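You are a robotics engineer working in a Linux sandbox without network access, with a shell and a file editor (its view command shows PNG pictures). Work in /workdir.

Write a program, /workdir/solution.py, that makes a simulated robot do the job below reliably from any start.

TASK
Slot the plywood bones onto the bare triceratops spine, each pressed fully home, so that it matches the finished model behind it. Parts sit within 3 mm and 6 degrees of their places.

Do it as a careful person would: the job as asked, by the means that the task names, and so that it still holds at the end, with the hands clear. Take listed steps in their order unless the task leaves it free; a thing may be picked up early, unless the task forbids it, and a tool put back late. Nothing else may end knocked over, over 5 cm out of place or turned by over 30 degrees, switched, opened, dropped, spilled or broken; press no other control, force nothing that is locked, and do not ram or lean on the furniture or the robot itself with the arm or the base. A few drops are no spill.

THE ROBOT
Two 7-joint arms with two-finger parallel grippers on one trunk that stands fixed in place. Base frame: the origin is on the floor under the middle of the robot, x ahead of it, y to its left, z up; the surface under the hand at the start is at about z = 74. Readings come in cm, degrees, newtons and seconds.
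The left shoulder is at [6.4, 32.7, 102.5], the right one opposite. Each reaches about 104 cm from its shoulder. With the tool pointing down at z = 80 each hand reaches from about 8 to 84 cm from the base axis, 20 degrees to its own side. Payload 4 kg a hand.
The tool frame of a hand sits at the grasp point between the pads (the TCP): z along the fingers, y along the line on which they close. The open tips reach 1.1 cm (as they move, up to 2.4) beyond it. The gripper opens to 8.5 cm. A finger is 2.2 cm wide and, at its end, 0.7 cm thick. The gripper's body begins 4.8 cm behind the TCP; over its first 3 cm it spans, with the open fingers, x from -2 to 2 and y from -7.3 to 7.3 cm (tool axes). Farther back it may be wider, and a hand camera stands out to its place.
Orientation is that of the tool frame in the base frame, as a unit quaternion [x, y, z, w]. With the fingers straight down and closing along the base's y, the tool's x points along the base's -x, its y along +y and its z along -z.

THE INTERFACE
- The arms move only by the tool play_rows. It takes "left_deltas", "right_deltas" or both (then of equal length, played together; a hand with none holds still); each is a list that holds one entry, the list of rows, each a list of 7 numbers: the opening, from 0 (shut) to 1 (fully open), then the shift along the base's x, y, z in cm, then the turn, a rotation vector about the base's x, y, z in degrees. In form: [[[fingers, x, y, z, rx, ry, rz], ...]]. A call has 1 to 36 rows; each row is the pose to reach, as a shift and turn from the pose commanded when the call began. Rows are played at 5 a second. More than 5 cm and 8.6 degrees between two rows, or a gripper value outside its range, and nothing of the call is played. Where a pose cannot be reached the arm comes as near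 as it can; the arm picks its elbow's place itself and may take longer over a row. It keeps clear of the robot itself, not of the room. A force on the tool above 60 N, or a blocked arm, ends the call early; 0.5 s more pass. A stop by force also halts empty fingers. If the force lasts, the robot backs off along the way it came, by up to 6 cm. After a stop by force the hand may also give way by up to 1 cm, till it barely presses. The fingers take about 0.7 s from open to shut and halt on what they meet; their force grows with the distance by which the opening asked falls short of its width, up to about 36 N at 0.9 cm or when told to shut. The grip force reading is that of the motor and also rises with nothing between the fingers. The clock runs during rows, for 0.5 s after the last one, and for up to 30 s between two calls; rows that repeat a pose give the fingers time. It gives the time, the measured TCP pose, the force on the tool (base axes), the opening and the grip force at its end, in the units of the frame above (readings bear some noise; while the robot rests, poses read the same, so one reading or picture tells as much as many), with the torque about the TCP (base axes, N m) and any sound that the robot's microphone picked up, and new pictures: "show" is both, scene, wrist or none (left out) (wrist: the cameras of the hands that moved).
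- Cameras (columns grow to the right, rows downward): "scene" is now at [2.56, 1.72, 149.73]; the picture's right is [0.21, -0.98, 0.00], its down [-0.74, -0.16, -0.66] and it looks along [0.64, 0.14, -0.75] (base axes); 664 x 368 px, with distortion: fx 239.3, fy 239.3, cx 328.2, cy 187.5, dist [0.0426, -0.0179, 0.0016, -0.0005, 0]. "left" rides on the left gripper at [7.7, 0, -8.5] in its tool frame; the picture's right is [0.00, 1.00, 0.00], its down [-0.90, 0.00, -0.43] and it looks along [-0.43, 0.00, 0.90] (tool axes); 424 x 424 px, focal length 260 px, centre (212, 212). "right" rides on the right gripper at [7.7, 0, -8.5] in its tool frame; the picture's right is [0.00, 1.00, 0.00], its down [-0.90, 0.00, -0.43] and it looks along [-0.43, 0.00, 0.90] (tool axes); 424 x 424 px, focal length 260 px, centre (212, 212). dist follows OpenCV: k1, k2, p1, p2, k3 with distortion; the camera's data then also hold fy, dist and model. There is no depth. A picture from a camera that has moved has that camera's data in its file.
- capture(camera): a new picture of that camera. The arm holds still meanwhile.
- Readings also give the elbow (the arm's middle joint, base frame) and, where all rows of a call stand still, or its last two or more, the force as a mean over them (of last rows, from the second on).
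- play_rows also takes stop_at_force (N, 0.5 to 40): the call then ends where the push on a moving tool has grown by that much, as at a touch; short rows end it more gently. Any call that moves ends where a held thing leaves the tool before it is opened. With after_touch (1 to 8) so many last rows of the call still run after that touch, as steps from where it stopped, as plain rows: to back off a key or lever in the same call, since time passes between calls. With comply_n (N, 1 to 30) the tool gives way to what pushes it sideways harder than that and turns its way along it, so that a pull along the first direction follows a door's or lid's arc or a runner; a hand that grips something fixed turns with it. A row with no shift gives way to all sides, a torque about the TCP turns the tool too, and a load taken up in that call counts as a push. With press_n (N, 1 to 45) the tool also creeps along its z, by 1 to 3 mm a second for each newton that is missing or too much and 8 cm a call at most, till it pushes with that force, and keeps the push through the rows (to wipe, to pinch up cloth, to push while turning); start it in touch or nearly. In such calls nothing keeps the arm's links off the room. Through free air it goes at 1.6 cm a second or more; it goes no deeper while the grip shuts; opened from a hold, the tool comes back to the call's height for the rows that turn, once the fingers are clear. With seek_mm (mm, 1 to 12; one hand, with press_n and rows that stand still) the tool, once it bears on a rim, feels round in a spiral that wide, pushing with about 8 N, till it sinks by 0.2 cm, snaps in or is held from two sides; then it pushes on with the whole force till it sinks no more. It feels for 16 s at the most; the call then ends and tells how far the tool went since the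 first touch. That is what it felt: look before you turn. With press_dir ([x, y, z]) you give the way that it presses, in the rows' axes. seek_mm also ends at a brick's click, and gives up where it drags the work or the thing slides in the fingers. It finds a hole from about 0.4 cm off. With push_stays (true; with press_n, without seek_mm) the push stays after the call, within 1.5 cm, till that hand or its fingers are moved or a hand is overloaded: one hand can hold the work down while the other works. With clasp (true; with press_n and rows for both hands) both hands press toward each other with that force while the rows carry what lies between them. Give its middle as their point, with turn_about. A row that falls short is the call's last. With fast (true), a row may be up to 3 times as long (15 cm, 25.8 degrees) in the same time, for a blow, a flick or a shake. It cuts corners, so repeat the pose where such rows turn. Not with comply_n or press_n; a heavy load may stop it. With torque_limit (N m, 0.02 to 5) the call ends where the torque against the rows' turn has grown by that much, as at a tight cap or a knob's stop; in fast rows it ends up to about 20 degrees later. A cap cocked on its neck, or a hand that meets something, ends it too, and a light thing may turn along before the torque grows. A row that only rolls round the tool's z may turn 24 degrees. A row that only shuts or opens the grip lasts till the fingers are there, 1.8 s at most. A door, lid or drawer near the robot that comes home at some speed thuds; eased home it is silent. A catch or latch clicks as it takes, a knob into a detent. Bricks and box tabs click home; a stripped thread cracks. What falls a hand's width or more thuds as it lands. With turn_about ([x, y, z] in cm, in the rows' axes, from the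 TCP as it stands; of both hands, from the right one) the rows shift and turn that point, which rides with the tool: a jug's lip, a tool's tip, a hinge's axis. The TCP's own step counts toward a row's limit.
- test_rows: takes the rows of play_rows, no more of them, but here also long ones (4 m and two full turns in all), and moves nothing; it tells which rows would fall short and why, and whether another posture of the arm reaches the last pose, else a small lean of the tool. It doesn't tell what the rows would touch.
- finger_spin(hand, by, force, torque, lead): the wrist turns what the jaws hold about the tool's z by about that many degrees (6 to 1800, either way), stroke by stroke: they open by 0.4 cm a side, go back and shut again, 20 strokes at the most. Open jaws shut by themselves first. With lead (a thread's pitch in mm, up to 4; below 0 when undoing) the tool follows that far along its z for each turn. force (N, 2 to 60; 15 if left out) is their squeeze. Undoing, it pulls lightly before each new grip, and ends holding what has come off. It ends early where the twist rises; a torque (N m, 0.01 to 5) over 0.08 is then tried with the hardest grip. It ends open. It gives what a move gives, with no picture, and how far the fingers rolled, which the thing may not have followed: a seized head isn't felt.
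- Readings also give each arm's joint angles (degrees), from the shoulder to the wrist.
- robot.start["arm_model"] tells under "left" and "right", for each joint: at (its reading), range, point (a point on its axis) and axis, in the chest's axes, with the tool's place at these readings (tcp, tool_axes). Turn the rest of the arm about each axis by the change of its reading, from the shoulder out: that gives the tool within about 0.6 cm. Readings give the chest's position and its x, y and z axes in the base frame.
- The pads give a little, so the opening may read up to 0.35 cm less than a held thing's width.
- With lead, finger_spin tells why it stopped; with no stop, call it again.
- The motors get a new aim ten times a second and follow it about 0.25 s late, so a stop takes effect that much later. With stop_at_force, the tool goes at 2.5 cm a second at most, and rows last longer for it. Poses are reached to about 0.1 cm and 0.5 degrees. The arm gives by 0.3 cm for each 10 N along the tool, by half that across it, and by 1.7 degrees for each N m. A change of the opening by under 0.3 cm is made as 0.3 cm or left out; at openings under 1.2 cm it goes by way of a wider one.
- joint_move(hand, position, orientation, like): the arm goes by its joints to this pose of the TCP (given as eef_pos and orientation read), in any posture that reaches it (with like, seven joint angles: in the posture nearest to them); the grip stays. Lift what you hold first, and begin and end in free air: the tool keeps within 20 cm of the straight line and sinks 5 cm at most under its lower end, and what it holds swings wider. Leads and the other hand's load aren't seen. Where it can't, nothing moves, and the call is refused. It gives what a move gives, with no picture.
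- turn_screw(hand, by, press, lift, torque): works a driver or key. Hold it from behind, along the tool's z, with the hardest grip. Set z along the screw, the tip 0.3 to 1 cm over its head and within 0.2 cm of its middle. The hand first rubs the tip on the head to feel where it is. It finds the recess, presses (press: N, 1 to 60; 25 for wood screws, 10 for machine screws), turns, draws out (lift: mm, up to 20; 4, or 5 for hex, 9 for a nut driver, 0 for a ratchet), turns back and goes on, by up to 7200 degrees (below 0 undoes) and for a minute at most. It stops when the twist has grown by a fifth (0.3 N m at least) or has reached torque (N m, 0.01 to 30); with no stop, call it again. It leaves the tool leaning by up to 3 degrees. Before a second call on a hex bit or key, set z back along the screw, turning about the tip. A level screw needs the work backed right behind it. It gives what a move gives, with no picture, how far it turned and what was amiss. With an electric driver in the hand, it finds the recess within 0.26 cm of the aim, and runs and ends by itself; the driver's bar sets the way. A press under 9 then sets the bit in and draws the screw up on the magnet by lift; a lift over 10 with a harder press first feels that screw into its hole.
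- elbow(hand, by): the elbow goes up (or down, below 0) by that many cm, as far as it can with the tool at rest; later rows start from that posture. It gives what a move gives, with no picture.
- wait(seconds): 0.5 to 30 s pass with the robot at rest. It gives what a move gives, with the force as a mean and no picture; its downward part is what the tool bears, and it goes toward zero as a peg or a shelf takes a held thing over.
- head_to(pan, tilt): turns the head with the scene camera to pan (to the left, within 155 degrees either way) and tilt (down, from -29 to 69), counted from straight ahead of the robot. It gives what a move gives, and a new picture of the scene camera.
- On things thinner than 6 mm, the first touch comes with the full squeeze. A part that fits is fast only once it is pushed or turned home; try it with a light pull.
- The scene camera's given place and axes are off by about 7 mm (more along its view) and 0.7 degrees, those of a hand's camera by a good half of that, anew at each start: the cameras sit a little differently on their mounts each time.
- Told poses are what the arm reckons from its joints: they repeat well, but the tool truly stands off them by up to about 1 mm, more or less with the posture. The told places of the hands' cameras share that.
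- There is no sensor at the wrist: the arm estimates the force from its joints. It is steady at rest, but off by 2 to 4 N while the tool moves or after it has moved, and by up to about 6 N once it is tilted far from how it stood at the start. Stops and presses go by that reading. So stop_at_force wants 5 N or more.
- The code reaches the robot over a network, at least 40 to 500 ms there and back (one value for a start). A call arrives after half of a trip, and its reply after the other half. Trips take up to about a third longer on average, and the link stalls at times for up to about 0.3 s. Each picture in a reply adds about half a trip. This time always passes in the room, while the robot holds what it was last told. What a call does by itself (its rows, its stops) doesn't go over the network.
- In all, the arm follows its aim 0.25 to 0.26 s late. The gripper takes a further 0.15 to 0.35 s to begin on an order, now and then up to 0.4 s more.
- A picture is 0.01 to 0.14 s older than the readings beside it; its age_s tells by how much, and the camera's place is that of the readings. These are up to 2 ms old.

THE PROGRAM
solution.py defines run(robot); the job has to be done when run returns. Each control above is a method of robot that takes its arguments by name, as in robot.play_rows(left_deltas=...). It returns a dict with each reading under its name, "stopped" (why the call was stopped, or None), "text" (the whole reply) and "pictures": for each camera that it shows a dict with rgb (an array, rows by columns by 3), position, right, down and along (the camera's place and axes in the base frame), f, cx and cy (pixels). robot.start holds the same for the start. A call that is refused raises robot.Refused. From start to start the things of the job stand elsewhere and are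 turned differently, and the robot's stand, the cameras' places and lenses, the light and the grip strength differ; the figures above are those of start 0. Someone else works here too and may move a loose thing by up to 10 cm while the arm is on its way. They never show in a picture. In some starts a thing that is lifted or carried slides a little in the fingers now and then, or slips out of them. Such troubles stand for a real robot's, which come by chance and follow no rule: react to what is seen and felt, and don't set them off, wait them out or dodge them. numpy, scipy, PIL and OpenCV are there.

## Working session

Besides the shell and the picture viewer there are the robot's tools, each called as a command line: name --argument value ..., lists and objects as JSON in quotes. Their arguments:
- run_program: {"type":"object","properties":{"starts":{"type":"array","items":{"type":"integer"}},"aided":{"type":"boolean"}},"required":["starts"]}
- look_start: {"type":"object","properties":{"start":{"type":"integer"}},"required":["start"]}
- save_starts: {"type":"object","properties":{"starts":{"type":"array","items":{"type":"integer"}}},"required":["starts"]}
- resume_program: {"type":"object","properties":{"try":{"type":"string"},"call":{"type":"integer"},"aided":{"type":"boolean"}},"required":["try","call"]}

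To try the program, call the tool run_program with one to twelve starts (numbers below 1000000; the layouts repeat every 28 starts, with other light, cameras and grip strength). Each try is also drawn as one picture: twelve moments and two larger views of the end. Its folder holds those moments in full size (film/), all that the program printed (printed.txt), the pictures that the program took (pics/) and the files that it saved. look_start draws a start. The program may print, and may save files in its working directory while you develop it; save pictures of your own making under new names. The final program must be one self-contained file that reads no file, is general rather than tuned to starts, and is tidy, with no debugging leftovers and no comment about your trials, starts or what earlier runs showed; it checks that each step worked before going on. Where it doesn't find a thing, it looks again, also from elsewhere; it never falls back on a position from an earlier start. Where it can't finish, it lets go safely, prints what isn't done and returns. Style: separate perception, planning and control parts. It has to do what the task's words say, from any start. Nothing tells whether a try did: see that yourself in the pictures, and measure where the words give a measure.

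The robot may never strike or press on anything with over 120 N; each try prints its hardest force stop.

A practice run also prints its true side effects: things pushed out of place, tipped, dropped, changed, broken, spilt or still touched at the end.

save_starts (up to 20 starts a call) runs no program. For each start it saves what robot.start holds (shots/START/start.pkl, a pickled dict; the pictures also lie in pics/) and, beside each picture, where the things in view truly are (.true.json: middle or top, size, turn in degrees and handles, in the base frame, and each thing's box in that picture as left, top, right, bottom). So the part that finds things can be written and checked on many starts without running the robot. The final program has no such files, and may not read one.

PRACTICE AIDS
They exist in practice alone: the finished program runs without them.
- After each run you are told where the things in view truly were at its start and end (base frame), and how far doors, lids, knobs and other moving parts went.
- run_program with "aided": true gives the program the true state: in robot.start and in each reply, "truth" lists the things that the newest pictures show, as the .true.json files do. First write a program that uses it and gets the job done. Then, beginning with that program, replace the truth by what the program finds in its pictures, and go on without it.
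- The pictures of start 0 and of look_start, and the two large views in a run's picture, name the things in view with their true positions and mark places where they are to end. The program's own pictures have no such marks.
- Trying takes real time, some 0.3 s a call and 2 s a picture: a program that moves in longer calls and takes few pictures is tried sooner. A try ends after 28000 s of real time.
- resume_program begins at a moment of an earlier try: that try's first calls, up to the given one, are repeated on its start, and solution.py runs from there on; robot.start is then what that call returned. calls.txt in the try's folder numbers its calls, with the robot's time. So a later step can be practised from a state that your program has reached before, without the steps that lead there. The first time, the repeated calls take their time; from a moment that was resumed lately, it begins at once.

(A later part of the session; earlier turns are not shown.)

run_program --starts '[75,76,77,78,79,80,81,82,83,84,85,90]' --aided true

```text
start 75: the program ran to its end; ended at 1033 s after 370 calls; force stops 0; side effects: none; picture: runs/013_start75/film.png
truly, at the start (base frame, cm): dinosaur spine middle [68.0, -2.4, 80.8], turned -128.0 degrees; middle rib middle [69.8, 36.4, 78.1], turned 162.0 degrees; long rib middle [74.2, 35.7, 78.9], turned 162.0 degrees; short rib middle [65.6, 37.7, 77.4], turned 162.0 degrees; brown hip bone middle [71.3, 26.7, 77.3], turned 162.0 degrees; green hind leg middle [59.4, -26.7, 79.6], turned -91.0 degrees; green hind leg middle [59.3, -34.7, 79.6], turned -91.0 degrees; yellow shoulder bone middle [67.1, 28.0, 77.3], turned 162.0 degrees; blue foreleg middle [54.4, -26.6, 79.3], turned -91.0 degrees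; blue foreleg middle [54.3, -34.6, 79.3], turned -91.0 degrees; orange frill middle [62.8, 28.9, 77.7], turned 162.0 degrees; leg holder middle [56.8, -30.6, 74.9], turned -91.0 degrees; bone holder middle [68.4, 31.8, 74.9], turned -108.0 degrees
truly, at the end (base frame, cm): dinosaur spine middle [68.0, -2.4, 80.8], turned -127.0 degrees; middle rib middle [70.2, 0.4, 85.4], turned 52.0 degrees; long rib middle [68.5, -1.8, 84.6], turned 52.0 degrees; short rib middle [66.7, -4.0, 85.8], turned 52.0 degrees; brown hip bone middle [71.9, 2.6, 86.1], turned -128.0 degrees; green hind leg middle [75.2, 1.2, 81.8], turned -128.0 degrees; green hind leg middle [69.6, 5.4, 81.8], turned -128.0 degrees; yellow shoulder bone middle [65.0, -6.3, 85.6], turned 52.0 degrees; blue foreleg middle [61.7, -4.9, 81.4], turned -127.0 degrees; blue foreleg middle [67.2, -9.2, 81.4], turned -128.0 degrees; orange frill middle [63.0, -9.0, 86.1], turned 52.0 degrees; leg holder middle [56.7, -30.6, 74.9], turned -91.0 degrees
hip bone: the piece slipped out of the left hand
hip bone: it is not to be seen how it lies in the hand
hind leg: the grasp does not suit its seat
done 10 CPU 142 calls 370 t 1032.5

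start 76: the program ran to its end; ended at 2906 s after 884 calls; force stops 0; side effects: none; picture: runs/013_start76/film.png
truly, at the start (base frame, cm): dinosaur spine middle [65.3, 0.4, 80.8], turned -102.0 degrees; middle rib middle [60.4, 37.3, 78.1], turned 154.0 degrees; long rib middle [64.7, 36.0, 78.9], turned 154.0 degrees; short rib middle [56.4, 39.2, 77.4], turned 154.0 degrees; brown hip bone middle [60.5, 27.4, 77.3], turned 154.0 degrees; green hind leg middle [76.2, -30.7, 79.6], turned -108.0 degrees; green hind leg middle [73.7, -38.3, 79.6], turned -108.0 degrees; yellow shoulder bone middle [56.6, 29.4, 77.3], turned 154.0 degrees; blue foreleg middle [71.5, -29.1, 79.3], turned -108.0 degrees; blue foreleg middle [69.0, -36.7, 79.3], turned -108.0 degrees; orange frill middle [52.4, 30.8, 77.7], turned 154.0 degrees; bone holder middle [58.3, 33.0, 74.9], turned -116.0 degrees
truly, at the end (base frame, cm): dinosaur spine middle [65.3, 0.4, 80.8], turned -102.0 degrees; middle rib middle [66.0, 3.8, 85.4], turned 78.0 degrees; long rib middle [65.4, 1.1, 84.6], turned 78.0 degrees; short rib middle [64.8, -1.6, 85.8], turned 78.0 degrees; brown hip bone middle [66.6, 6.6, 86.1], turned 78.0 degrees; green hind leg middle [63.4, 8.1, 81.8], turned -102.0 degrees; green hind leg middle [70.2, 6.7, 81.8], turned -103.0 degrees; yellow shoulder bone middle [64.2, -4.4, 85.6], turned 78.0 degrees; blue foreleg middle [107.7, -27.5, 76.1], turned 126.0 degrees; blue foreleg middle [101.2, -22.4, 74.3], turned -58.0 degrees; orange frill middle [63.5, -7.7, 86.1], turned 78.0 degrees; bone holder middle [58.4, 32.9, 74.9], turned -116.0 degrees
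hind leg: the piece slipped out of the right hand
foreleg: not found: leg holder
foreleg: not found: leg holder
foreleg: not found: leg holder
foreleg: not found: leg holder
foreleg: not found: leg holder
foreleg: not found: leg holder
foreleg: not found: leg holder
foreleg: not found: leg holder
foreleg: not found: leg holder
foreleg: not found: leg holder
foreleg: not found: leg holder
foreleg: not found: leg holder
foreleg: not found: leg holder
foreleg: not found: leg holder
foreleg: not found: leg holder
foreleg: not found: leg holder
foreleg: not found: leg holder
foreleg: the fingers did not find it in its holder
foreleg: the fingers did not find it in its holder
foreleg: it lay where it could not be gripped
foreleg: it lay where it could not be gripped
foreleg: it lay where it could not be gripped
foreleg: it lay where it could not be gripped
foreleg: it lay where it could not be gripped
foreleg: it lay where it could not be gripped
foreleg: it lay where it could not be gripped
foreleg: it lay where it could not be gripped
foreleg: it lay where it could not be gripped
foreleg: it lay where it could not be gripped
foreleg: it lay where it could not be gripped
foreleg: it lay where it could not be gripped
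foreleg: it lay where it could not be gripped
foreleg: it lay where it could not be gripped
foreleg: it lies where the fingers cannot get at it
foreleg: it lay where it could not be gripped
foreleg: it lay where it could not be gripped
foreleg: it lay where it could not be gripped
foreleg: it lay where it could not be gripped
foreleg: it lay where it could not be gripped
foreleg: it lay where it could not be gripped
foreleg: it lay where it could not be gripped
foreleg: it lay where it could not be gripped
foreleg: it lay where it could not be gripped
foreleg: it lies where the fingers cannot get at it
Not done: a foreleg is not on the spine.
Not done: a foreleg is not on the spine.
done 8 CPU 933 calls 884 t 2906.3

start 77: the program ran to its end; ended at 804 s after 303 calls; force stops 0; side effects: none; picture: runs/013_start77/film.png
truly, at the start (base frame, cm): dinosaur spine middle [62.6, -4.7, 80.8], turned 99.0 degrees; middle rib middle [72.2, 29.7, 78.1], turned 180.0 degrees; long rib middle [76.6, 30.4, 78.9], turned 180.0 degrees; short rib middle [67.8, 29.7, 77.4], turned 180.0 degrees; brown hip bone middle [76.5, 20.9, 77.3], turned 180.0 degrees; green hind leg middle [66.7, -30.8, 79.6], turned -114.0 degrees; green hind leg middle [63.4, -38.1, 79.6], turned -114.0 degrees; yellow shoulder bone middle [72.1, 20.9, 77.3], turned 180.0 degrees; blue foreleg middle [62.1, -28.7, 79.3], turned -114.0 degrees; blue foreleg middle [58.9, -36.1, 79.3], turned -114.0 degrees; orange frill middle [67.7, 20.4, 77.7], turned 180.0 degrees; bone holder middle [72.1, 24.9, 74.9], turned -90.0 degrees; leg holder middle [62.8, -33.4, 74.9], turned -114.0 degrees
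truly, at the end (base frame, cm): dinosaur spine middle [62.6, -4.7, 80.8], turned 99.0 degrees; middle rib middle [63.2, -8.2, 85.4], turned -81.0 degrees; long rib middle [62.7, -5.4, 84.6], turned -81.0 degrees; short rib middle [62.3, -2.6, 85.8], turned -81.0 degrees; brown hip bone middle [63.6, -10.9, 86.1], turned -81.0 degrees; green hind leg middle [67.2, -11.3, 81.8], turned 99.0 degrees; green hind leg middle [60.3, -12.3, 81.8], turned 99.0 degrees; yellow shoulder bone middle [61.9, 0.1, 85.6], turned -81.0 degrees; blue foreleg middle [65.2, 1.6, 81.4], turned 99.0 degrees; blue foreleg middle [58.3, 0.5, 81.4], turned 99.0 degrees; orange frill middle [61.3, 3.5, 86.1], turned -81.0 degrees; leg holder middle [62.7, -33.4, 74.9], turned -114.0 degrees
hind leg: the piece slipped out of the right hand
foreleg: the piece slipped out of the right hand
done 10 CPU 129 calls 303 t 804.2

start 78: the program ran to its end; ended at 974 s after 362 calls; force stops 0; side effects: none; picture: runs/013_start78/film.png
truly, at the start (base frame, cm): dinosaur spine middle [51.9, 10.3, 80.8], turned -123.0 degrees; middle rib middle [53.1, 45.7, 78.1], turned 155.0 degrees; long rib middle [57.3, 44.5, 78.9], turned 155.0 degrees; short rib middle [49.1, 47.6, 77.4], turned 155.0 degrees; brown hip bone middle [53.3, 35.9, 77.3], turned 155.0 degrees; green hind leg middle [60.4, -21.9, 79.6], turned -124.0 degrees; green hind leg middle [55.9, -28.5, 79.6], turned -124.0 degrees; yellow shoulder bone middle [49.3, 37.8, 77.3], turned 155.0 degrees; blue foreleg middle [56.3, -19.0, 79.3], turned -124.0 degrees; blue foreleg middle [51.8, -25.7, 79.3], turned -124.0 degrees; orange frill middle [45.1, 39.2, 77.7], turned 155.0 degrees; leg holder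 middle [56.1, -23.7, 74.9], turned -124.0 degrees; bone holder middle [51.0, 41.4, 74.9], turned -115.0 degrees
truly, at the end (base frame, cm): dinosaur spine middle [51.9, 10.3, 80.8], turned -123.0 degrees; middle rib middle [53.8, 13.3, 85.4], turned 58.0 degrees; long rib middle [52.3, 10.9, 84.6], turned -122.0 degrees; short rib middle [50.8, 8.6, 85.8], turned 57.0 degrees; brown hip bone middle [55.3, 15.6, 86.1], turned 57.0 degrees; green hind leg middle [52.8, 18.2, 81.8], turned -123.0 degrees; green hind leg middle [58.7, 14.4, 81.8], turned -123.0 degrees; yellow shoulder bone middle [49.3, 6.2, 85.6], turned 57.0 degrees; blue foreleg middle [45.8, 7.3, 81.4], turned -122.0 degrees; blue foreleg middle [51.7, 3.5, 81.4], turned -122.0 degrees; orange frill middle [47.4, 3.3, 86.1], turned 57.0 degrees; bone holder middle [51.1, 41.4, 74.9], turned -116.0 degrees
hind leg: the piece slipped out of the right hand
hind leg: the piece slipped out of the right hand
hind leg: it could not be picked up
long rib: the piece slipped out of the left hand
done 10 CPU 170 calls 362 t 974.2

start 79: the program ran to its end; ended at 1151 s after 400 calls; force stops 0; side effects: none; picture: runs/013_start79/film.png
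truly, at the start (base frame, cm): dinosaur spine middle [69.1, 0.8, 80.8], turned 82.0 degrees; middle rib middle [74.9, 39.6, 78.1], turned 149.0 degrees; long rib middle [79.0, 37.9, 78.9], turned 149.0 degrees; short rib middle [71.1, 41.9, 77.4], turned 149.0 degrees; brown hip bone middle [74.1, 29.8, 77.3], turned 149.0 degrees; green hind leg middle [74.8, -28.3, 79.6], turned -111.0 degrees; green hind leg middle [71.9, -35.8, 79.6], turned -111.0 degrees; yellow shoulder bone middle [70.3, 32.1, 77.3], turned 149.0 degrees; blue foreleg middle [70.2, -26.5, 79.3], turned -111.0 degrees; blue foreleg middle [67.2, -33.9, 79.3], turned -111.0 degrees; orange frill middle [66.3, 33.9, 77.7], turned 149.0 degrees; bone holder middle [72.4, 35.5, 74.9], turned -121.0 degrees
truly, at the end (base frame, cm): dinosaur spine middle [65.3, -1.8, 80.8], turned 81.0 degrees; middle rib middle [64.8, -5.3, 85.4], turned 81.0 degrees; long rib middle [65.2, -2.6, 84.6], turned 81.0 degrees; short rib middle [65.6, 0.2, 85.8], turned -99.0 degrees; brown hip bone middle [64.3, -8.1, 86.1], turned 81.0 degrees; green hind leg middle [67.7, -9.5, 81.8], turned 82.0 degrees; green hind leg middle [60.8, -8.4, 81.8], turned 81.0 degrees; yellow shoulder bone middle [66.0, 3.0, 85.6], turned 82.0 degrees; blue foreleg middle [69.6, 3.4, 81.4], turned 82.0 degrees; blue foreleg middle [62.7, 4.4, 81.4], turned 82.0 degrees; orange frill middle [66.5, 6.3, 86.1], turned 82.0 degrees
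hind leg: the piece slipped out of the right hand
hind leg: the piece slipped out of the right hand
hind leg: it lay where it could not be gripped
foreleg: the fingers did not find it in its holder
short rib: the piece slipped out of the left hand
done 10 CPU 238 calls 400 t 1150.9

start 80: the program ran to its end; ended at 1513 s after 553 calls; force stops 0; side effects: dino fore on the floor; picture: runs/013_start80/film.png
truly, at the start (base frame, cm): dinosaur spine middle [61.1, -3.7, 80.8], turned 143.0 degrees; middle rib middle [52.5, 28.3, 78.1], turned -147.0 degrees; long rib middle [55.8, 31.3, 78.9], turned -147.0 degrees; short rib middle [48.8, 25.9, 77.4], turned -147.0 degrees; brown hip bone middle [61.0, 23.2, 77.3], turned -147.0 degrees; green hind leg middle [59.1, -29.2, 79.6], turned -114.0 degrees; green hind leg middle [55.9, -36.4, 79.6], turned -114.0 degrees; yellow shoulder bone middle [57.3, 20.9, 77.3], turned -147.0 degrees; blue foreleg middle [54.6, -27.1, 79.3], turned -114.0 degrees; blue foreleg middle [51.3, -34.4, 79.3], turned -114.0 degrees; orange frill middle [53.8, 18.1, 77.7], turned -147.0 degrees; leg holder middle [55.2, -31.7, 74.9], turned -114.0 degrees; bone holder middle [55.1, 24.3, 74.9], turned -57.0 degrees
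truly, at the end (base frame, cm): dinosaur spine middle [58.0, -1.5, 80.8], turned 143.0 degrees; middle rib middle [60.8, -3.7, 85.4], turned 143.0 degrees; long rib middle [58.6, -2.0, 84.6], turned 143.0 degrees; short rib middle [56.4, -0.3, 85.8], turned 143.0 degrees; brown hip bone middle [63.0, -5.4, 86.1], turned 142.0 degrees; green hind leg middle [65.8, -3.1, 81.8], turned 143.0 degrees; green hind leg middle [61.6, -8.7, 81.8], turned 142.0 degrees; yellow shoulder bone middle [54.1, 1.4, 85.6], turned 143.0 degrees; blue foreleg middle [55.5, 4.8, 81.4], turned 142.0 degrees; orange frill middle [51.4, 3.5, 86.1], turned 143.0 degrees; leg holder middle [55.2, -31.7, 74.9], turned -114.0 degrees
hip bone: the piece slipped out of the left hand
hind leg: the piece slipped out of the right hand
foreleg: the piece slipped out of the right hand
foreleg: it is lost
frill: the piece slipped out of the left hand
foreleg: it is lost
foreleg: it is lost
Not done: a foreleg is not on the spine.
done 9 CPU 273 calls 553 t 1512.9

start 81: the program ran to its end; ended at 1124 s after 424 calls; force stops 0; side effects: none; picture: runs/013_start81/film.png
truly, at the start (base frame, cm): dinosaur spine middle [48.3, -6.2, 80.8], turned 174.0 degrees; middle rib middle [57.1, 23.1, 78.1], turned -161.0 degrees; long rib middle [61.0, 25.1, 78.9], turned -161.0 degrees; short rib middle [52.9, 21.6, 77.4], turned -161.0 degrees; brown hip bone middle [64.1, 16.1, 77.3], turned -161.0 degrees; green hind leg middle [56.7, -32.4, 79.6], turned -90.0 degrees; green hind leg middle [56.8, -40.4, 79.6], turned -90.0 degrees; yellow shoulder bone middle [59.9, 14.7, 77.3], turned -161.0 degrees; blue foreleg middle [51.7, -32.5, 79.3], turned -90.0 degrees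; blue foreleg middle [51.8, -40.5, 79.3], turned -90.0 degrees; orange frill middle [55.9, 12.8, 77.7], turned -161.0 degrees; leg holder middle [54.3, -36.4, 74.9], turned -90.0 degrees; bone holder middle [58.6, 18.5, 74.9], turned -71.0 degrees
truly, at the end (base frame, cm): dinosaur spine middle [48.3, -6.2, 80.8], turned 174.0 degrees; middle rib middle [51.8, -6.6, 85.4], turned -6.0 degrees; long rib middle [49.1, -6.3, 84.6], turned 174.0 degrees; short rib middle [46.3, -6.0, 85.8], turned -6.0 degrees; brown hip bone middle [54.6, -6.8, 86.1], turned 174.0 degrees; green hind leg middle [55.1, -10.4, 81.8], turned 174.0 degrees; green hind leg middle [55.9, -3.5, 81.8], turned 174.0 degrees; yellow shoulder bone middle [43.5, -5.7, 85.6], turned 174.0 degrees; blue foreleg middle [42.2, -9.1, 81.4], turned 174.0 degrees; blue foreleg middle [42.9, -2.1, 81.4], turned 175.0 degrees; orange frill middle [40.1, -5.3, 86.1], turned -6.0 degrees; leg holder middle [54.4, -36.4, 74.9], turned -90.0 degrees
hind leg: the piece slipped out of the right hand
foreleg: the piece slipped out of the right hand
middle rib: the piece slipped out of the left hand
short rib: the piece slipped out of the left hand
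frill: the piece slipped out of the left hand
done 10 CPU 183 calls 424 t 1123.7

start 82: the program ran to its end; ended at 1387 s after 479 calls; force stops 0; side effects: none; picture: runs/013_start82/film.png
truly, at the start (base frame, cm): dinosaur spine middle [69.4, 3.7, 80.8], turned -153.0 degrees; middle rib middle [50.3, 35.9, 78.1], turned -143.0 degrees; long rib middle [53.4, 39.1, 78.9], turned -143.0 degrees; short rib middle [46.8, 33.2, 77.4], turned -143.0 degrees; brown hip bone middle [59.1, 31.4, 77.3], turned -143.0 degrees; green hind leg middle [63.6, -22.5, 79.6], turned -59.0 degrees; green hind leg middle [67.7, -29.3, 79.6], turned -59.0 degrees; yellow shoulder bone middle [55.6, 28.8, 77.3], turned -143.0 degrees; blue foreleg middle [59.3, -25.0, 79.3], turned -59.0 degrees; blue foreleg middle [63.4, -31.9, 79.3], turned -59.0 degrees; orange frill middle [52.4, 25.8, 77.7], turned -143.0 degrees; bone holder middle [53.2, 32.0, 74.9], turned -53.0 degrees; leg holder middle [63.5, -27.2, 74.9], turned -59.0 degrees
truly, at the end (base frame, cm): dinosaur spine middle [66.4, 1.4, 80.8], turned -153.0 degrees; middle rib middle [69.6, 3.1, 85.4], turned -153.0 degrees; long rib middle [67.1, 1.8, 84.6], turned 27.0 degrees; short rib middle [64.6, 0.5, 85.8], turned 27.0 degrees; brown hip bone middle [72.1, 4.3, 86.1], turned -153.0 degrees; green hind leg middle [74.4, 1.6, 81.8], turned -153.0 degrees; green hind leg middle [71.3, 7.8, 81.8], turned -153.0 degrees; yellow shoulder bone middle [62.1, -0.8, 85.6], turned -153.0 degrees; blue foreleg middle [62.8, -4.3, 81.4], turned -153.0 degrees; blue foreleg middle [59.7, 1.9, 81.4], turned -153.0 degrees; orange frill middle [59.1, -2.3, 86.1], turned 27.0 degrees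; bone holder middle [53.1, 32.0, 74.9], turned -54.0 degrees
foreleg: the piece slipped out of the right hand
long rib: the piece slipped out of the left hand
long rib: the grasp does not suit its seat
long rib: it cannot be seated the way it is held
long rib: it lay where it could not be gripped
short rib: the piece slipped out of the left hand
frill: the piece slipped out of the left hand
done 10 CPU 282 calls 479 t 1387.2

start 83: the program ran to its end; ended at 1042 s after 364 calls; force stops 0; side effects: none; picture: runs/013_start83/film.png
truly, at the start (base frame, cm): dinosaur spine middle [68.5, 3.4, 80.8], turned 35.0 degrees; middle rib middle [67.1, 42.8, 78.1], turned -152.0 degrees; long rib middle [70.7, 45.5, 78.9], turned -152.0 degrees; short rib middle [63.2, 40.8, 77.4], turned -152.0 degrees; brown hip bone middle [75.1, 37.1, 77.3], turned -152.0 degrees; green hind leg middle [68.5, -25.9, 79.6], turned -93.0 degrees; green hind leg middle [68.1, -33.9, 79.6], turned -93.0 degrees; yellow shoulder bone middle [71.2, 35.1, 77.3], turned -152.0 degrees; blue foreleg middle [63.5, -25.7, 79.3], turned -93.0 degrees; blue foreleg middle [63.1, -33.7, 79.3], turned -93.0 degrees; orange frill middle [67.6, 32.6, 77.7], turned -152.0 degrees; bone holder middle [69.3, 38.6, 74.9], turned -62.0 degrees; leg holder middle [65.8, -29.8, 74.9], turned -93.0 degrees
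truly, at the end (base frame, cm): dinosaur spine middle [65.0, 1.7, 80.8], turned 35.0 degrees; middle rib middle [62.1, -0.3, 85.4], turned -145.0 degrees; long rib middle [64.4, 1.3, 84.6], turned -145.0 degrees; short rib middle [66.7, 2.9, 85.8], turned -145.0 degrees; brown hip bone middle [59.8, -1.9, 86.1], turned -145.0 degrees; green hind leg middle [61.1, -5.2, 81.8], turned 35.0 degrees; green hind leg middle [57.1, 0.5, 81.8], turned 35.0 degrees; yellow shoulder bone middle [69.0, 4.5, 85.6], turned 35.0 degrees; blue foreleg middle [71.8, 2.2, 81.4], turned 35.0 degrees; blue foreleg middle [67.8, 7.9, 81.4], turned 34.0 degrees; orange frill middle [71.8, 6.5, 86.1], turned -145.0 degrees
hip bone: the piece slipped out of the left hand
shoulder bone: the piece slipped out of the left hand
middle rib: the piece slipped out of the left hand
done 10 CPU 148 calls 364 t 1042.3

start 84: the program ran to its end; ended at 853 s after 304 calls; force stops 0; side effects: none; picture: runs/013_start84/film.png
truly, at the start (base frame, cm): dinosaur spine middle [68.0, 10.4, 80.8], turned -164.0 degrees; middle rib middle [66.2, 39.8, 78.1], turned 160.0 degrees; long rib middle [70.5, 38.9, 78.9], turned 160.0 degrees; short rib middle [62.0, 41.3, 77.4], turned 160.0 degrees; brown hip bone middle [67.2, 30.0, 77.3], turned 160.0 degrees; green hind leg middle [64.5, -10.8, 79.6], turned -94.0 degrees; green hind leg middle [64.0, -18.8, 79.6], turned -94.0 degrees; yellow shoulder bone middle [63.1, 31.5, 77.3], turned 160.0 degrees; blue foreleg middle [59.6, -10.4, 79.3], turned -94.0 degrees; blue foreleg middle [59.0, -18.4, 79.3], turned -94.0 degrees; orange frill middle [58.8, 32.5, 77.7], turned 160.0 degrees; leg holder middle [61.8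, -14.6, 74.9], turned -94.0 degrees; bone holder middle [64.5, 35.2, 74.9], turned -110.0 degrees
truly, at the end (base frame, cm): dinosaur spine middle [64.2, 10.8, 80.8], turned -164.0 degrees; middle rib middle [67.6, 11.8, 85.4], turned 16.0 degrees; long rib middle [64.9, 11.0, 84.6], turned 16.0 degrees; short rib middle [62.2, 10.2, 85.8], turned 16.0 degrees; brown hip bone middle [70.3, 12.5, 86.1], turned 16.0 degrees; green hind leg middle [70.1, 16.1, 81.8], turned -164.0 degrees; green hind leg middle [72.1, 9.4, 81.8], turned -164.0 degrees; yellow shoulder bone middle [59.5, 9.4, 85.6], turned 16.0 degrees; blue foreleg middle [57.6, 12.5, 81.4], turned -164.0 degrees; blue foreleg middle [59.5, 5.8, 81.4], turned -164.0 degrees; orange frill middle [56.2, 8.5, 86.1], turned 16.0 degrees
foreleg: the piece slipped out of the right hand
frill: the piece slipped out of the left hand
done 10 CPU 155 calls 304 t 852.8

start 85: the program ran to its end; ended at 1386 s after 452 calls; force stops 1, the hardest at 60 N; side effects: none; picture: runs/013_start85/film.png
truly, at the start (base frame, cm): dinosaur spine middle [57.8, -3.2, 80.8], turned 2.0 degrees; middle rib middle [49.9, 25.5, 78.1], turned -147.0 degrees; long rib middle [53.2, 28.5, 78.9], turned -147.0 degrees; short rib middle [46.2, 23.1, 77.4], turned -147.0 degrees; brown hip bone middle [58.3, 20.5, 77.3], turned -147.0 degrees; green hind leg middle [71.4, -29.5, 79.6], turned -64.0 degrees; green hind leg middle [74.9, -36.7, 79.6], turned -64.0 degrees; yellow shoulder bone middle [54.6, 18.1, 77.3], turned -147.0 degrees; blue foreleg middle [66.9, -31.6, 79.3], turned -64.0 degrees; blue foreleg middle [70.4, -38.8, 79.3], turned -64.0 degrees; orange frill middle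 [51.2, 15.3, 77.7], turned -147.0 degrees; bone holder middle [52.5, 21.4, 74.9], turned -57.0 degrees; leg holder middle [70.9, -34.1, 74.9], turned -64.0 degrees
truly, at the end (base frame, cm): dinosaur spine middle [57.8, -3.2, 80.8], turned 2.0 degrees; middle rib middle [54.2, -3.4, 85.4], turned -177.0 degrees; long rib middle [57.0, -3.3, 84.6], turned -178.0 degrees; short rib middle [59.8, -3.2, 85.8], turned -178.0 degrees; brown hip bone middle [51.4, -3.5, 86.1], turned -178.0 degrees; green hind leg middle [50.4, 0.0, 81.8], turned 2.0 degrees; green hind leg middle [50.7, -7.0, 81.8], turned 2.0 degrees; yellow shoulder bone middle [62.6, -3.0, 85.6], turned 2.0 degrees; blue foreleg middle [63.7, -6.5, 81.4], turned 2.0 degrees; blue foreleg middle [63.4, 0.5, 81.4], turned 2.0 degrees; orange frill middle [66.0, -2.9, 86.1], turned -178.0 degrees
shoulder bone: the piece slipped out of the left hand
foreleg: the piece slipped out of the right hand
middle rib: the piece slipped out of the left hand
middle rib: the piece slipped out of the left hand
middle rib: the piece slipped out of the left hand
middle rib: it could not be picked up
middle rib: it could not be picked up
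middle rib: the piece slipped out of the left hand
middle rib: it could not be picked up
done 10 CPU 184 calls 452 t 1386.2

start 90: the program ran to its end; ended at 3182 s after 831 calls; force stops 0; side effects: none; picture: runs/013_start90/film.png
truly, at the start (base frame, cm): dinosaur spine middle [58.1, 5.8, 80.8], turned -105.0 degrees; middle rib middle [65.7, 39.5, 78.1], turned 152.0 degrees; long rib middle [69.9, 38.1, 78.9], turned 152.0 degrees; short rib middle [61.8, 41.6, 77.4], turned 152.0 degrees; brown hip bone middle [65.4, 29.7, 77.3], turned 152.0 degrees; green hind leg middle [67.3, -21.8, 79.6], turned -61.0 degrees; green hind leg middle [71.2, -28.9, 79.6], turned -61.0 degrees; yellow shoulder bone middle [61.6, 31.8, 77.3], turned 152.0 degrees; blue foreleg middle [62.9, -24.2, 79.3], turned -61.0 degrees; blue foreleg middle [66.8, -31.2, 79.3], turned -61.0 degrees; orange frill middle [57.4, 33.4, 77.7], turned 152.0 degrees; bone holder middle [63.4, 35.3, 74.9], turned -118.0 degrees
truly, at the end (base frame, cm): dinosaur spine middle [58.1, 5.7, 80.8], turned -105.0 degrees; middle rib middle [59.1, 9.2, 85.4], turned 75.0 degrees; long rib middle [58.3, 6.5, 84.6], turned 75.0 degrees; short rib middle [57.6, 3.8, 85.8], turned -105.0 degrees; brown hip bone middle [59.8, 11.9, 86.1], turned 75.0 degrees; green hind leg middle [56.6, 13.6, 81.8], turned -105.0 degrees; green hind leg middle [63.4, 11.8, 81.8], turned -105.0 degrees; yellow shoulder bone middle [56.9, 1.1, 85.6], turned 75.0 degrees; blue foreleg middle [60.0, -0.8, 81.4], turned -105.0 degrees; blue foreleg middle [59.8, 49.4, 74.3], turned -165.0 degrees; orange frill middle [56.0, -2.2, 86.1], turned 75.0 degrees; bone holder middle [63.6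, 35.2, 74.9], turned -118.0 degrees
shoulder bone: the piece slipped out of the left hand
hind leg: the piece slipped out of the right hand
hind leg: the fingers did not find it in its holder
foreleg: the piece slipped out of the right hand
foreleg: the left arm did not get to its goal
foreleg: the left arm did not get to its goal
foreleg: the left arm did not get to its goal
foreleg: the left arm did not get to its goal
foreleg: the left arm did not get to its goal
foreleg: the left arm did not get to its goal
foreleg: the left arm did not get to its goal
foreleg: the left arm did not get to its goal
long rib: the piece slipped out of the left hand
short rib: the piece slipped out of the left hand
frill: the fingers did not find it in its holder
foreleg: it lay where it could not be gripped
foreleg: it lay where it could not be gripped
foreleg: it lay where it could not be gripped
foreleg: it lay where it could not be gripped
foreleg: it lay where it could not be gripped
foreleg: it lay where it could not be gripped
foreleg: it lay where it could not be gripped
foreleg: it lay where it could not be gripped
foreleg: it lay where it could not be gripped
foreleg: it lay where it could not be gripped
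foreleg: it lay where it could not be gripped
foreleg: it lay where it could not be gripped
foreleg: it lay where it could not be gripped
foreleg: it lay where it could not be gripped
foreleg: it lay where it could not be gripped
foreleg: it lay where it could not be gripped
foreleg: it lay where it could not be gripped
foreleg: it lay where it could not be gripped
Not done: a foreleg is not on the spine.
done 9 CPU 1009 calls 831 t 3181.6
```

```bash
cd /workdir && grep -n "PRINT\|DROP\|CRASH" runs/013_start76/trace.txt | head -8; n=$(grep -n "PRINT foreleg: not found" runs/013_start76/trace.txt | head -1 | cut -d: -f1); sed -n "$((n-75)),${n}p" runs/013_start76/trace.txt | grep -v "#.*capture\|= True" | sed -E 's/\[[-0-9]+, [^]]*\]//' | cut -c1-170
```

```text
303:    DROP
308:PRINT hind leg: the piece slipped out of the right hand
498:PRINT foreleg: not found: leg holder
558:PRINT foreleg: not found: leg holder
618:PRINT foreleg: not found: leg holder
678:PRINT foreleg: not found: leg holder
738:PRINT foreleg: not found: leg holder
798:PRINT foreleg: not found: leg holder
      #152 t431 r 18r [63.72  9.73 85.75] F [0.9 1.8 5.8] gap 0.6  
      #153 t432 r 2r [63.72  9.73 85.73] F [-0.7  0.6 11.4] gap 0.6  
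      #154 t433 r 2r [63.72  9.72 85.69] F [-0.9 -0.3 16.1] gap 0.6  
      #155 t434 r 2r [63.69  9.68 85.56] F [-3.  -1.6 19.9] gap 0.6   heard: snap
      #156 t436 r 6r [63.69  9.67 85.56] F [0.4 1.5 4.2] gap 0.6  
  > release  hind leg
    #157 t437 r 2r [63.68  9.68 85.55] F [0.  2.4 1.1] gap 1.48  
    > sits_home  right hind leg 
      > withdraw  right
        #158 t440 r 9r [63.74  9.72 94.13] F [1.9 0.1 1.1] gap 1.48  
      > gauge_seated  hind leg 
        fit [0.55] slack [-0.   -0.01  0.01  0.01  0.03  0.05]
        seated [ 0.02  0.01 -0.02 -0.05  0.03 -0.03]
      =  cpu 0.8
  = None cpu 37.1
> advance  foreleg
  > take  foreleg
    > sight  right leg holder [ 68.5 -37.7  82.7]
      #160 t444 r 13r [ 68.58 -37.68  94.65] F [0.7 0.8 1.9] gap 8.47  
      > locate  leg holder  
        fit [0.1  0.1  0.19 0.07] slack [0. 0. 0. 0. 0. 0.]
        leg holder [ 72.47 -33.72  74.  ] -108.5 ERR [-1.23 -5.12] 18.5
        = False cpu 1.7
      > find  right leg holder
        > visit  right leg holder  
          #162 t448 r 5r [ 71.92 -29.97 100.08] F [ 1.7  0.7 -0.8] gap 8.47  
          > locate  leg holder  
            fit [0.06 0.1  0.11 0.09] slack [0. 0. 0. 0. 0. 0.]
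            leg holder [ 72.47 -33.72  74.  ] -108.5 ERR [-1.23 -5.12] 18.5
            = False cpu 1.7
        > visit  right leg holder  
          #164 t454 r 18r [ 72.62 -30.21 100.03] F [1.6 0.5 1.2] gap 8.47  
          > locate  leg holder  
            fit [0.12 0.33 0.2  0.1 ] slack [0. 0. 0. 0. 0. 0.]
            leg holder [ 72.47 -33.72  74.  ] -108.5 ERR [-1.23 -5.12] 18.5
            = False cpu 1.6
        #166 t461 l 21r [ 39.04  38.69 103.57] F [ 1.7 -1.2  0.6] gap 8.52  
        #167 t464 l 11r [ 35.43  52.06 104.93] F [ 2.4 -0.1 -0.5] gap 8.52  
        #168 t467 r 12r [ 35.38 -51.99 104.95] F [ 0.9  1.  -0.4] gap 8.47  
        > overview 
          #169 head_to {'pan': 0, 'tilt': 50}
          > survey   0.1
            bone holder [58.22 32.91 74.01] -116.1 ERR [-0.08  0.01] -0.1
            leg holder [ 72.47 -33.72  74.  ] -108.5
            spine [65.09  0.29 74.01] -102.4 ERR [-0.21 -0.11] -0.4
            finished model [96.3  -0.75 82.98] -116.2
          #170 head_to {'pan': 15, 'tilt': 42}
          > survey   0.1
            bone holder [58.22 32.91 74.01] -116.1 ERR [-0.08  0.01] -0.1
            leg holder [ 72.47 -33.72  74.  ] -108.5
            spine [65.09  0.29 74.01] -102.4 ERR [-0.21 -0.11] -0.4
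            finished model [96.3  -0.75 82.98] -116.2
          #171 head_to {'pan': -15, 'tilt': 42}
          > survey   0.1
            bone holder [58.22 32.91 74.01] -116.1 ERR [-0.08  0.01] -0.1
            leg holder [ 72.47 -33.72  74.  ] -108.5
            spine [65.09  0.29 74.01] -102.4 ERR [-0.21 -0.11] -0.4
            finished model [96.3  -0.75 82.98] -116.2
          #172 head_to {'pan': 0, 'tilt': 46}
          > survey   -0.2
            bone holder [58.22 32.91 74.01] -116.1 ERR [-0.08  0.01] -0.1
            leg holder [ 72.47 -33.72  74.  ] -108.5
            spine [65.09  0.29 74.01] -102.4 ERR [-0.21 -0.11] -0.4
            finished model [96.3  -0.75 82.98] -116.2
          TROUBLE not found: leg holder
        TROUBLE not found: leg holder
      TROUBLE not found: leg holder
    TROUBLE not found: leg holder
  TROUBLE not found: leg holder
PRINT foreleg: not found: leg holder
```

View /workdir/runs/013_start76/film.png

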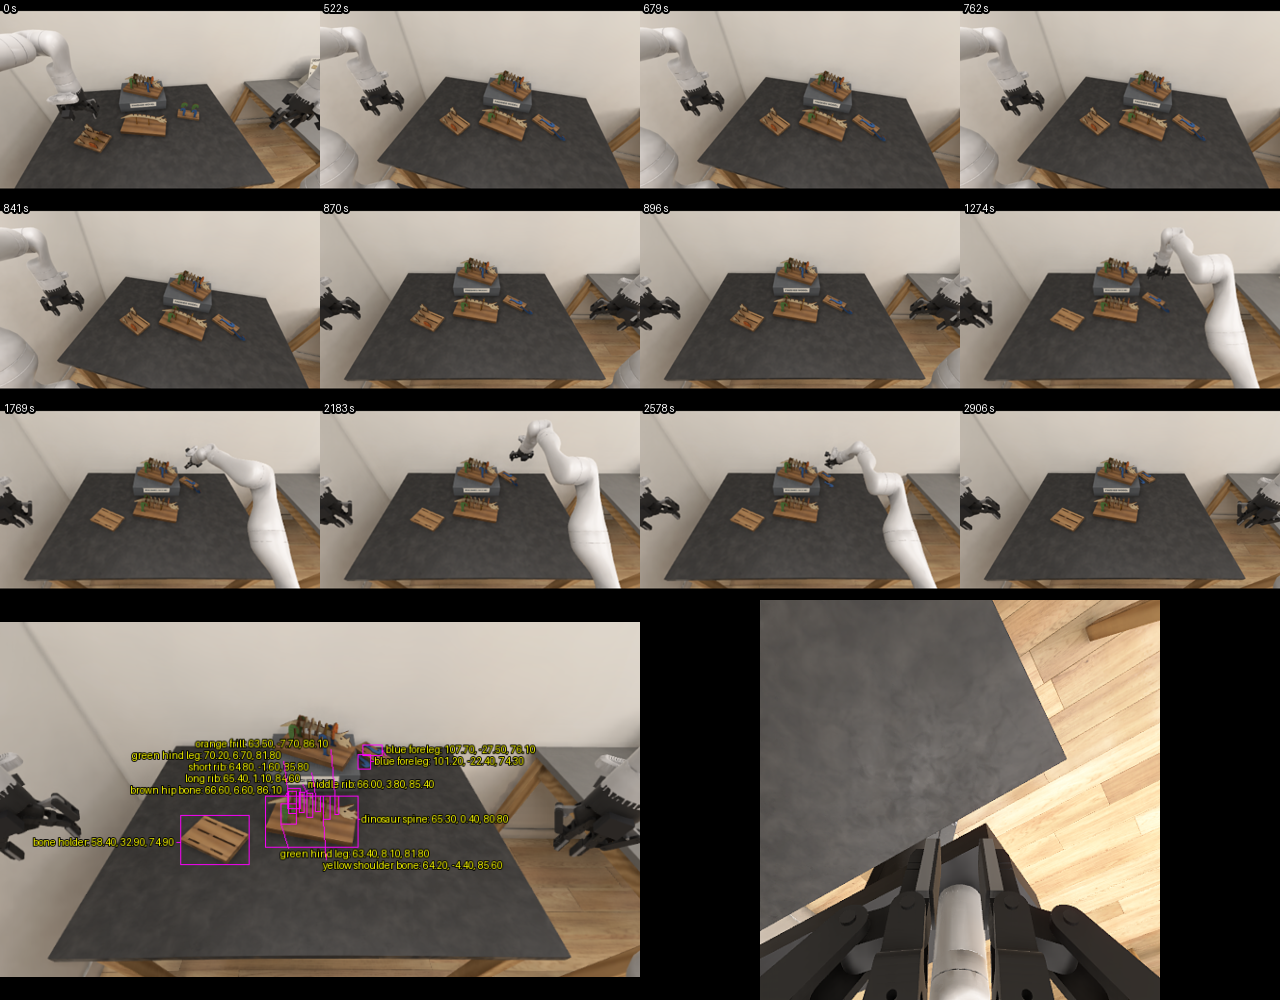

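```bash
cd /workdir && sed -n "296,392p" runs/013_start76/trace.txt | grep -v "#.*capture\|= True\|fit \[\|> observe\|> locate " | sed -E 's/\[[-0-9]+, [^]]*\]//' | cut -c1-210
```

```text
      #95 t255 r 2r [ 76.8  -29.02  83.2 ] F [-0.5  0.8  1.6] gap 0.6  
    #96 t256 r 5r [ 76.77 -29.03  84.67] F [1.3 0.1 0. ] gap 0.6  
    holds hind leg right tilt 10 tool in piece [-1.69  0.    8.44] pad 4.7
  > hover  right hind leg
    #97 t261 l 21r [ 40.21  40.21 103.85] F [ 2.4 -1.7  0.4] gap 8.52  
    #98 t264 l 9r [ 35.43  52.07 104.93] F [ 2.1  0.  -0.6] gap 8.52  
    DROP
    #99 t266 r 7r [ 76.45 -29.    99.33] F [0.4 0.4 1.5] gap 1.68   heard: thud
    #100 t267 r 3r [ 76.45 -29.01  99.3 ] F [0.3 0.5 1.3] gap 0.0  
    TROUBLE the piece slipped out of the right hand
  TROUBLE the piece slipped out of the right hand
PRINT hind leg: the piece slipped out of the right hand
> recover 
  #101 t269 r 2r [ 76.45 -29.01  99.3 ] F [0.2 0.5 1.5] gap 1.99  
  > get_clear  left
  > get_clear  right
> advance  hind leg
  > search  hind leg
      #102 t270 l 3r [ 35.44  52.05 104.94] F [ 2.3  0.3 -0.6] gap 8.52  
      #103 t273 r 9r [ 73.89 -31.93 108.18] F [ 0.7 -0.3  1.3] gap 8.47  
        leg holder [ 72.53 -33.72  74.  ] -108.4 ERR [-0.07 -0.02] -0.4
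    > examine  hind leg   
        #105 t276 r 10r [ 70.37 -26.9   95.64] F [2.3 0.5 0.4] gap 8.47  
          leg holder [ 72.45 -33.68  74.  ] -108.4 ERR [-0.15  0.02] -0.4
        #107 t282 r 20r [ 67.56 -36.39  95.98] F [1.1 2.9 2.2] gap 8.47  
        #108 t284 r 10r [ 66.54 -39.78  96.1 ] F [ 0.4  1.  -0.2] gap 8.47  
          leg holder [ 72.47 -33.72  74.  ] -108.5 ERR [-0.13 -0.02] -0.5
      > locate_stray  hind leg   
        stray 0.58 [ 75.57 -33.29  77.52] normal [ 0.91 -0.34 -0.24] ERR [-0.03 -0.09  0.02] tilt 70/71
        = 0.5826899551049565 cpu 11.4
    = None cpu 13.8
  > pick_up  hind leg
    > plan_pickup   hind leg [-7.9 -3.5  2.9] 
      right cost 5.0 face w0.6 wk0.0 at [0.65 0.   9.2 ] fwd [ 0.34  0.   -0.94] dir [ 0.13  0.76 -0.63] in [-0.32 -1.91  1.58] out [0. 0. 0.]
      =  cpu 10.5
    #110 t310 r 10r [ 74.01 -39.23  94.87] F [-0.6 -1.6 -0.5] gap 8.47  
    #111 t312 r 2r [ 74.01 -39.25  94.86] F [-0.5 -1.6 -0.4] gap 1.99  
    #112 t319 r 25r [ 74.02 -39.21  79.94] F [-0.6  0.2  4.2] gap 2.04  
    #113 t321 r 6r [ 74.38 -37.37  78.47] F [ 0.7 -1.1  3.2] gap 2.04  
    #114 t323 r 2r [ 74.35 -37.4   78.42] F [-1.3 -1.   3. ] gap 0.6  
    #115 t331 r 27r [ 74.37 -37.37  94.85] F [-0.4 -0.4 -1.4] gap 0.6  
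    holds hind leg right tilt 20 tool in piece [0.65 0.   9.2 ] pad 5.7
    = None cpu 10.6
  > regrasp  hind leg
    relay 4.4 face w0.6 wk0.0 at [-1.69  0.   -0.29] fwd [0. 0. 1.] [-0.13  0.98 -0.11] [-0.13 -0.98 -0.11]
    > hand_over  hind leg  [ 48.2   4.5 101.2]
      #116 t342 r 18r [46.58 -4.44 99.69] F [ 0.1 -1.4  2.3] gap 0.6  
      #117 t344 l 2r [ 35.44  52.06 104.94] F [ 3.1 -0.1 -0.3] gap 1.99  
      #119 t348 l 14r [ 42.95  13.85 112.59] F [-0.1  0.6  0.7] gap 1.99  
      #121 t350 l 8r [ 51.48  18.23 103.52] F [ 2.1 -0.8  0.7] gap 1.99  
      > gauge_held  hind leg  True
        in hand [ 0.64 -0.   -0.29 -0.01 -5.27 -0.01] ERR [-0.2  -0.13 -0.28] tilt 93/93
      #123 t353 l 7r [ 49.57  10.46 101.99] F [ 0.2  0.8 -1.1] gap 1.99  
      #124 t357 l 15r [ 49.22   4.95 101.75] F [1.3 1.8 0.7] gap 1.99  
      #125 t358 l 2r [ 49.18   4.94 101.8 ] F [0.6 1.6 2.4] gap 0.6  
      #126 t360 r 2r [46.58 -4.42 99.74] F [ 0.8 -0.1  0.7] gap 1.99  
      #127 t363 r 15r [ 48.41 -18.21 101.3 ] F [ 0.6 -1.1 -0.4] gap 1.99  
      #128 t368 r 21r [ 35.41 -52.04 104.99] F [3.5 1.5 2. ] gap 1.99  
    relay 2.7 face w0.6 wk0.0 at [-1.69  0.    8.79] fwd [-0.17  0.   -0.98] [-0.07 -1.   -0.06] [-0.07  1.   -0.06]
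    > hand_over  hind leg  [ 49.6   4.1 102.3]
      #129 t373 l 20r [ 49.02   4.64 100.2 ] F [-0.4 -0.2 -0.5] gap 0.6  
      #130 t375 l 7r [ 48.36   4.54 101.22] F [ 2.2 -3.6 -0.2] gap 0.6  
      #131 t376 r 2r [ 35.42 -52.03 104.98] F [3.5 1.1 1.4] gap 1.99  
      #133 t381 r 21r [ 41.2  -14.22 109.95] F [-0.9 -1.4 -0.9] gap 1.99  
      #135 t383 r 8r [ 48.67 -18.42 101.57] F [0.  0.2 1.7] gap 1.99  
      > gauge_held  hind leg  True
        in hand [-0.06 -0.03 -0.09  0.13 -0.26  0.01] ERR [-0.01 -0.03  0.04] tilt 93/93
      #137 t386 r 7r [ 48.04  -9.8  101.04] F [ 0.5 -3.7  1.2] gap 1.99  
      #138 t389 r 15r [ 47.71  -4.32 100.7 ] F [ 0.5 -0.5  0.8] gap 1.99  
      #139 t391 r 2r [ 47.73  -4.33 100.68] F [ 1.4 -0.1  0.1] gap 0.6  
```

```bash
cd /workdir && grep -n "stray [01]\|cost .* tip\|PRINT\|leg holder \[.*ERR\|cost .*face\|cost .*edge" runs/013_start76/trace.txt | awk -F: '$1>1400' | grep -v "it lay where" | awk '!/leg holder \[/ || c++%6==0' | sed -E 's/ +/ /g' | cut -c1-170 | head -60
```

```text
1403:PRINT foreleg: not found: leg holder
1414: leg holder [ 72.47 -33.72 74. ] -108.5 ERR [-1.23 -5.12] 18.5
1463:PRINT foreleg: not found: leg holder
1503:PRINT foreleg: the fingers did not find it in its holder
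1747: left cost 0.2 tip [63.46 -7.92 89.34] dir [ 0.15 -0.09 -0.98] in [-0.38 0.22 2.46] by [0. 0. 0.]
1778: leg holder [ 73.6 -28.69 74. ] -127.0 ERR [-0.1 -0.09] -0.0
1791:PRINT foreleg: the fingers did not find it in its holder
1824: stray 0.86 [ 73.89 -29.94 76.08] normal [ 0.04 -0.02 -1. ] ERR [-0.01 -0.04 -0.02] tilt 91/90
1833: right cost -1.5 tip [ 76.94 -27.18 76.51] dir [ 0.21 0. -0.98] in [-0.52 -0. 2.45] by [3. 0. 0.]
1877: leg holder [ 76.22 -28.47 74. ] -132.8 ERR [-0.18 -0.07] 0.2
1880: stray 0.86 [ 76.45 -29.75 76.06] normal [ 0.03 -0.02 -1. ] ERR [-0.05 -0.05 -0.04] tilt 91/90
1889: right cost -1.6 tip [ 79.76 -27.22 76.48] dir [ 0.21 0. -0.98] in [-0.52 -0. 2.45] by [3. 0. 0.]
1936: stray 0.84 [ 79.24 -29.6 76.11] normal [ 0.05 -0.03 -1. ] ERR [-0.06 -0.1 0.01] tilt 91/90
1945: right cost -1.4 tip [ 82.84 -27.34 76.93] dir [ 0.43 -0.25 -0.87] in [-1.08 0.62 2.17] by [3. 0. 0.]
1989: leg holder [ 82.03 -28.22 74. ] -135.9 ERR [-0.07 -0.12] 0.1
1992: stray 0.85 [ 82.13 -29.55 76.08] normal [ 0.03 -0.02 -1. ] ERR [-0.07 -0.05 -0.02] tilt 90/90
2001: right cost -1.5 tip [ 85.75 -27.01 76.87] dir [ 0.43 0.25 -0.87] in [-1.08 -0.63 2.17] by [3. 0. 0.]
2048: stray 0.85 [ 85.11 -29.58 76.08] normal [ 0.04 -0.02 -1. ] ERR [ 0.01 -0.08 -0.02] tilt 91/90
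2057: right cost -1.5 tip [ 88.75 -27.07 76.89] dir [ 0.43 0.25 -0.87] in [-1.08 -0.63 2.17] by [3. 0. 0.]
2100: leg holder [ 88.15 -28.15 74. ] -137.2 ERR [-0.15 -0.15] -0.2
2103: stray 0.84 [ 88.14 -29.5 76.07] normal [ 0.03 -0.03 -1. ] ERR [-0.06 -0.1 -0.03] tilt 90/90
2112: right cost -1.4 tip [ 91.79 -27.43 76.9 ] dir [ 0.5 0. -0.87] in [-1.25 -0. 2.17] by [3. 0. 0.]
2158: stray 0.83 [ 91.17 -29.38 76.1 ] normal [ 0.04 -0.03 -1. ] ERR [-0.03 -0.08 0. ] tilt 91/90
2167: right cost -0.7 tip [ 94.69 -27.32 77.11] dir [ 0.66 0.38 -0.64] in [-1.66 -0.96 1.61] by [3. 0. 0.]
2210: leg holder [ 94.32 -28.08 74. ] 42.7 ERR [-0.08 -0.08] 179.7
2213: stray 0.81 [ 94.2 -29.45 76.11] normal [ 0.04 -0.03 -1. ] ERR [-0. -0.15 0.01] tilt 90/90
2222: right cost -0.7 tip [ 97.71 -27.07 77.28] dir [ 0.66 0.38 -0.64] in [-1.66 -0.96 1.61] by [3. 0. 0.]
2269: stray 0.84 [ 97.06 -29.45 76.12] normal [ 0.04 -0.03 -1. ] ERR [-0.04 -0.15 0.02] tilt 91/90
2278: right cost -0.0 tip [100.55 -26.96 77.33] dir [ 0.77 0. -0.64] in [-1.92 -0. 1.61] by [3. 0. 0.]
2322: stray 0.83 [ 99.7 -29.21 76.11] normal [ 0.04 -0.03 -1. ] ERR [-0.1 -0.11 0.01] tilt 91/90
2331: right cost -0.0 tip [103.14 -27.56 77.23] dir [ 0.77 0. -0.64] in [-1.92 -0. 1.61] by [3. 0. 0.]
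2357: leg holder [ 99.87 -29.43 74. ] 39.4 ERR [-1.93 -1.53] 179.4
2375: stray 0.80 [101.16 -29.19 76.14] normal [ 0.05 -0.03 -1. ] ERR [-0.04 -0.09 0.04] tilt 91/90
2384: right cost 1.0 tip [102.39 -29. 77.34] dir [ 0.77 0. -0.64] in [-1.92 -0. 1.61] by [3. 0. 0.]
2428: stray 0.82 [103.63 -29.22 76.09] normal [ 0.04 -0.03 -1. ] ERR [-0.07 -0.12 -0.01] tilt 91/90
2437: right cost 1.9 tip [103.31 -30.96 76.91] dir [ 0.77 0. -0.64] in [-1.92 -0. 1.61] by [3. 0. 0.]
2463: leg holder [102.94 -30.43 74. ] 39.3 ERR [-2.96 -2.43] -179.7
2481: stray 0.82 [105.19 -29.17 76.08] normal [ 0.04 -0.02 -1. ] ERR [-0.01 -0.07 -0.02] tilt 91/90
2490: right cost 2.7 tip [103.25 -30.18 76.81] dir [ 0.77 0. -0.64] in [-1.92 -0. 1.61] by [3. 0. 0.]
2535: stray 0.79 [106.78 -29.24 76.14] normal [ 0.06 -0.03 -1. ] ERR [-0.02 -0.14 0.04] tilt 91/90
2544: right cost 3.7 tip [103.89 -31.54 76.83] dir [ 0.77 0. -0.64] in [-1.92 -0. 1.61] by [2.3 1.93 0. ]
2573: leg holder [106.24 -28.16 74. ] 39.3 ERR [-0.06 -0.16] -179.7
2591: stray 0.78 [107.8 -28.63 76.12] normal [ 0.06 -0.04 -1. ] ERR [-0.1 -0.13 0.02] tilt 91/90
2604:PRINT foreleg: it lies where the fingers cannot get at it
2639: stray 0.28 [102.63 -29.13 74.87] normal [ 0.07 0.13 -0.99] ERR [-5.27 -0.63 -1.23] tilt 82/90
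2647: leg holder [106.23 -28.08 74. ] 39.5 ERR [-0.07 -0.08] -179.5
2652: stray 0.50 [ 96.62 -32.62 76.1 ] normal [ 0.62 -0.79 -0. ] ERR [-0.08 -0.02 0. ] tilt 110/109
2661: right cost -0.2 tip [ 99.98 -29.22 78.51] dir [ 0.66 0.38 -0.64] in [-1.66 -0.96 1.61] by [0.52 2.95 0. ]
2705: stray 0.82 [ 95.32 -29.36 75.5 ] normal [-0.23 -0.11 0.97] ERR [-0.08 -0.06 0. ] tilt 104/105
2714: right cost -0.2 tip [ 93.39 -28.63 75.51] dir [ 0.5 0. -0.87] in [-1.25 -0. 2.17] by [-1.5 2.6 0. ]
2759: leg holder [106.02 -26.97 74. ] -145.1 ERR [-0.18 -0.17] -0.1
2762: stray 0.79 [ 95.06 -28.77 75.22] normal [-0.22 -0.02 0.98] ERR [-0.04 -0.07 0.02] tilt 99/99
2771: right cost -1.5 tip [ 97.85 -24.53 76.84] dir [ 0.66 0.38 -0.64] in [-1.66 -0.96 1.61] by [1.5 2.6 0. ]
2817: stray 0.83 [ 94.88 -28.38 74.3 ] normal [-0.04 0.04 1. ] ERR [-0.02 -0.08 0. ] tilt 90/90
2826: right cost -1.4 tip [ 98.85 -24.63 75.3 ] dir [ 0.66 0.38 -0.64] in [-1.66 -0.96 1.61] by [2.3 1.93 0. ]
2869: leg holder [105.98 -27.01 73.99] -145.1 ERR [-0.22 -0.21] -0.1
2872: stray 0.79 [ 95.68 -28.68 74.29] normal [-0.05 0.04 1. ] ERR [-0.02 -0.08 -0.01] tilt 89/90
2881: right cost -1.0 tip [ 99.67 -24.8 75.47] dir [ 0.66 0.38 -0.64] in [-1.66 -0.96 1.61] by [1.5 2.6 0. ]
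2928: stray 0.78 [ 95.96 -28.17 74.3 ] normal [-0.04 0.03 1. ] ERR [-0.04 -0.07 -0. ] tilt 90/90
2937: right cost -0.9 tip [ 98.58 -24.84 75.35] dir [ 0.66 0.38 -0.64] in [-1.66 -0.96 1.61] by [1.5 2.6 0. ]
```

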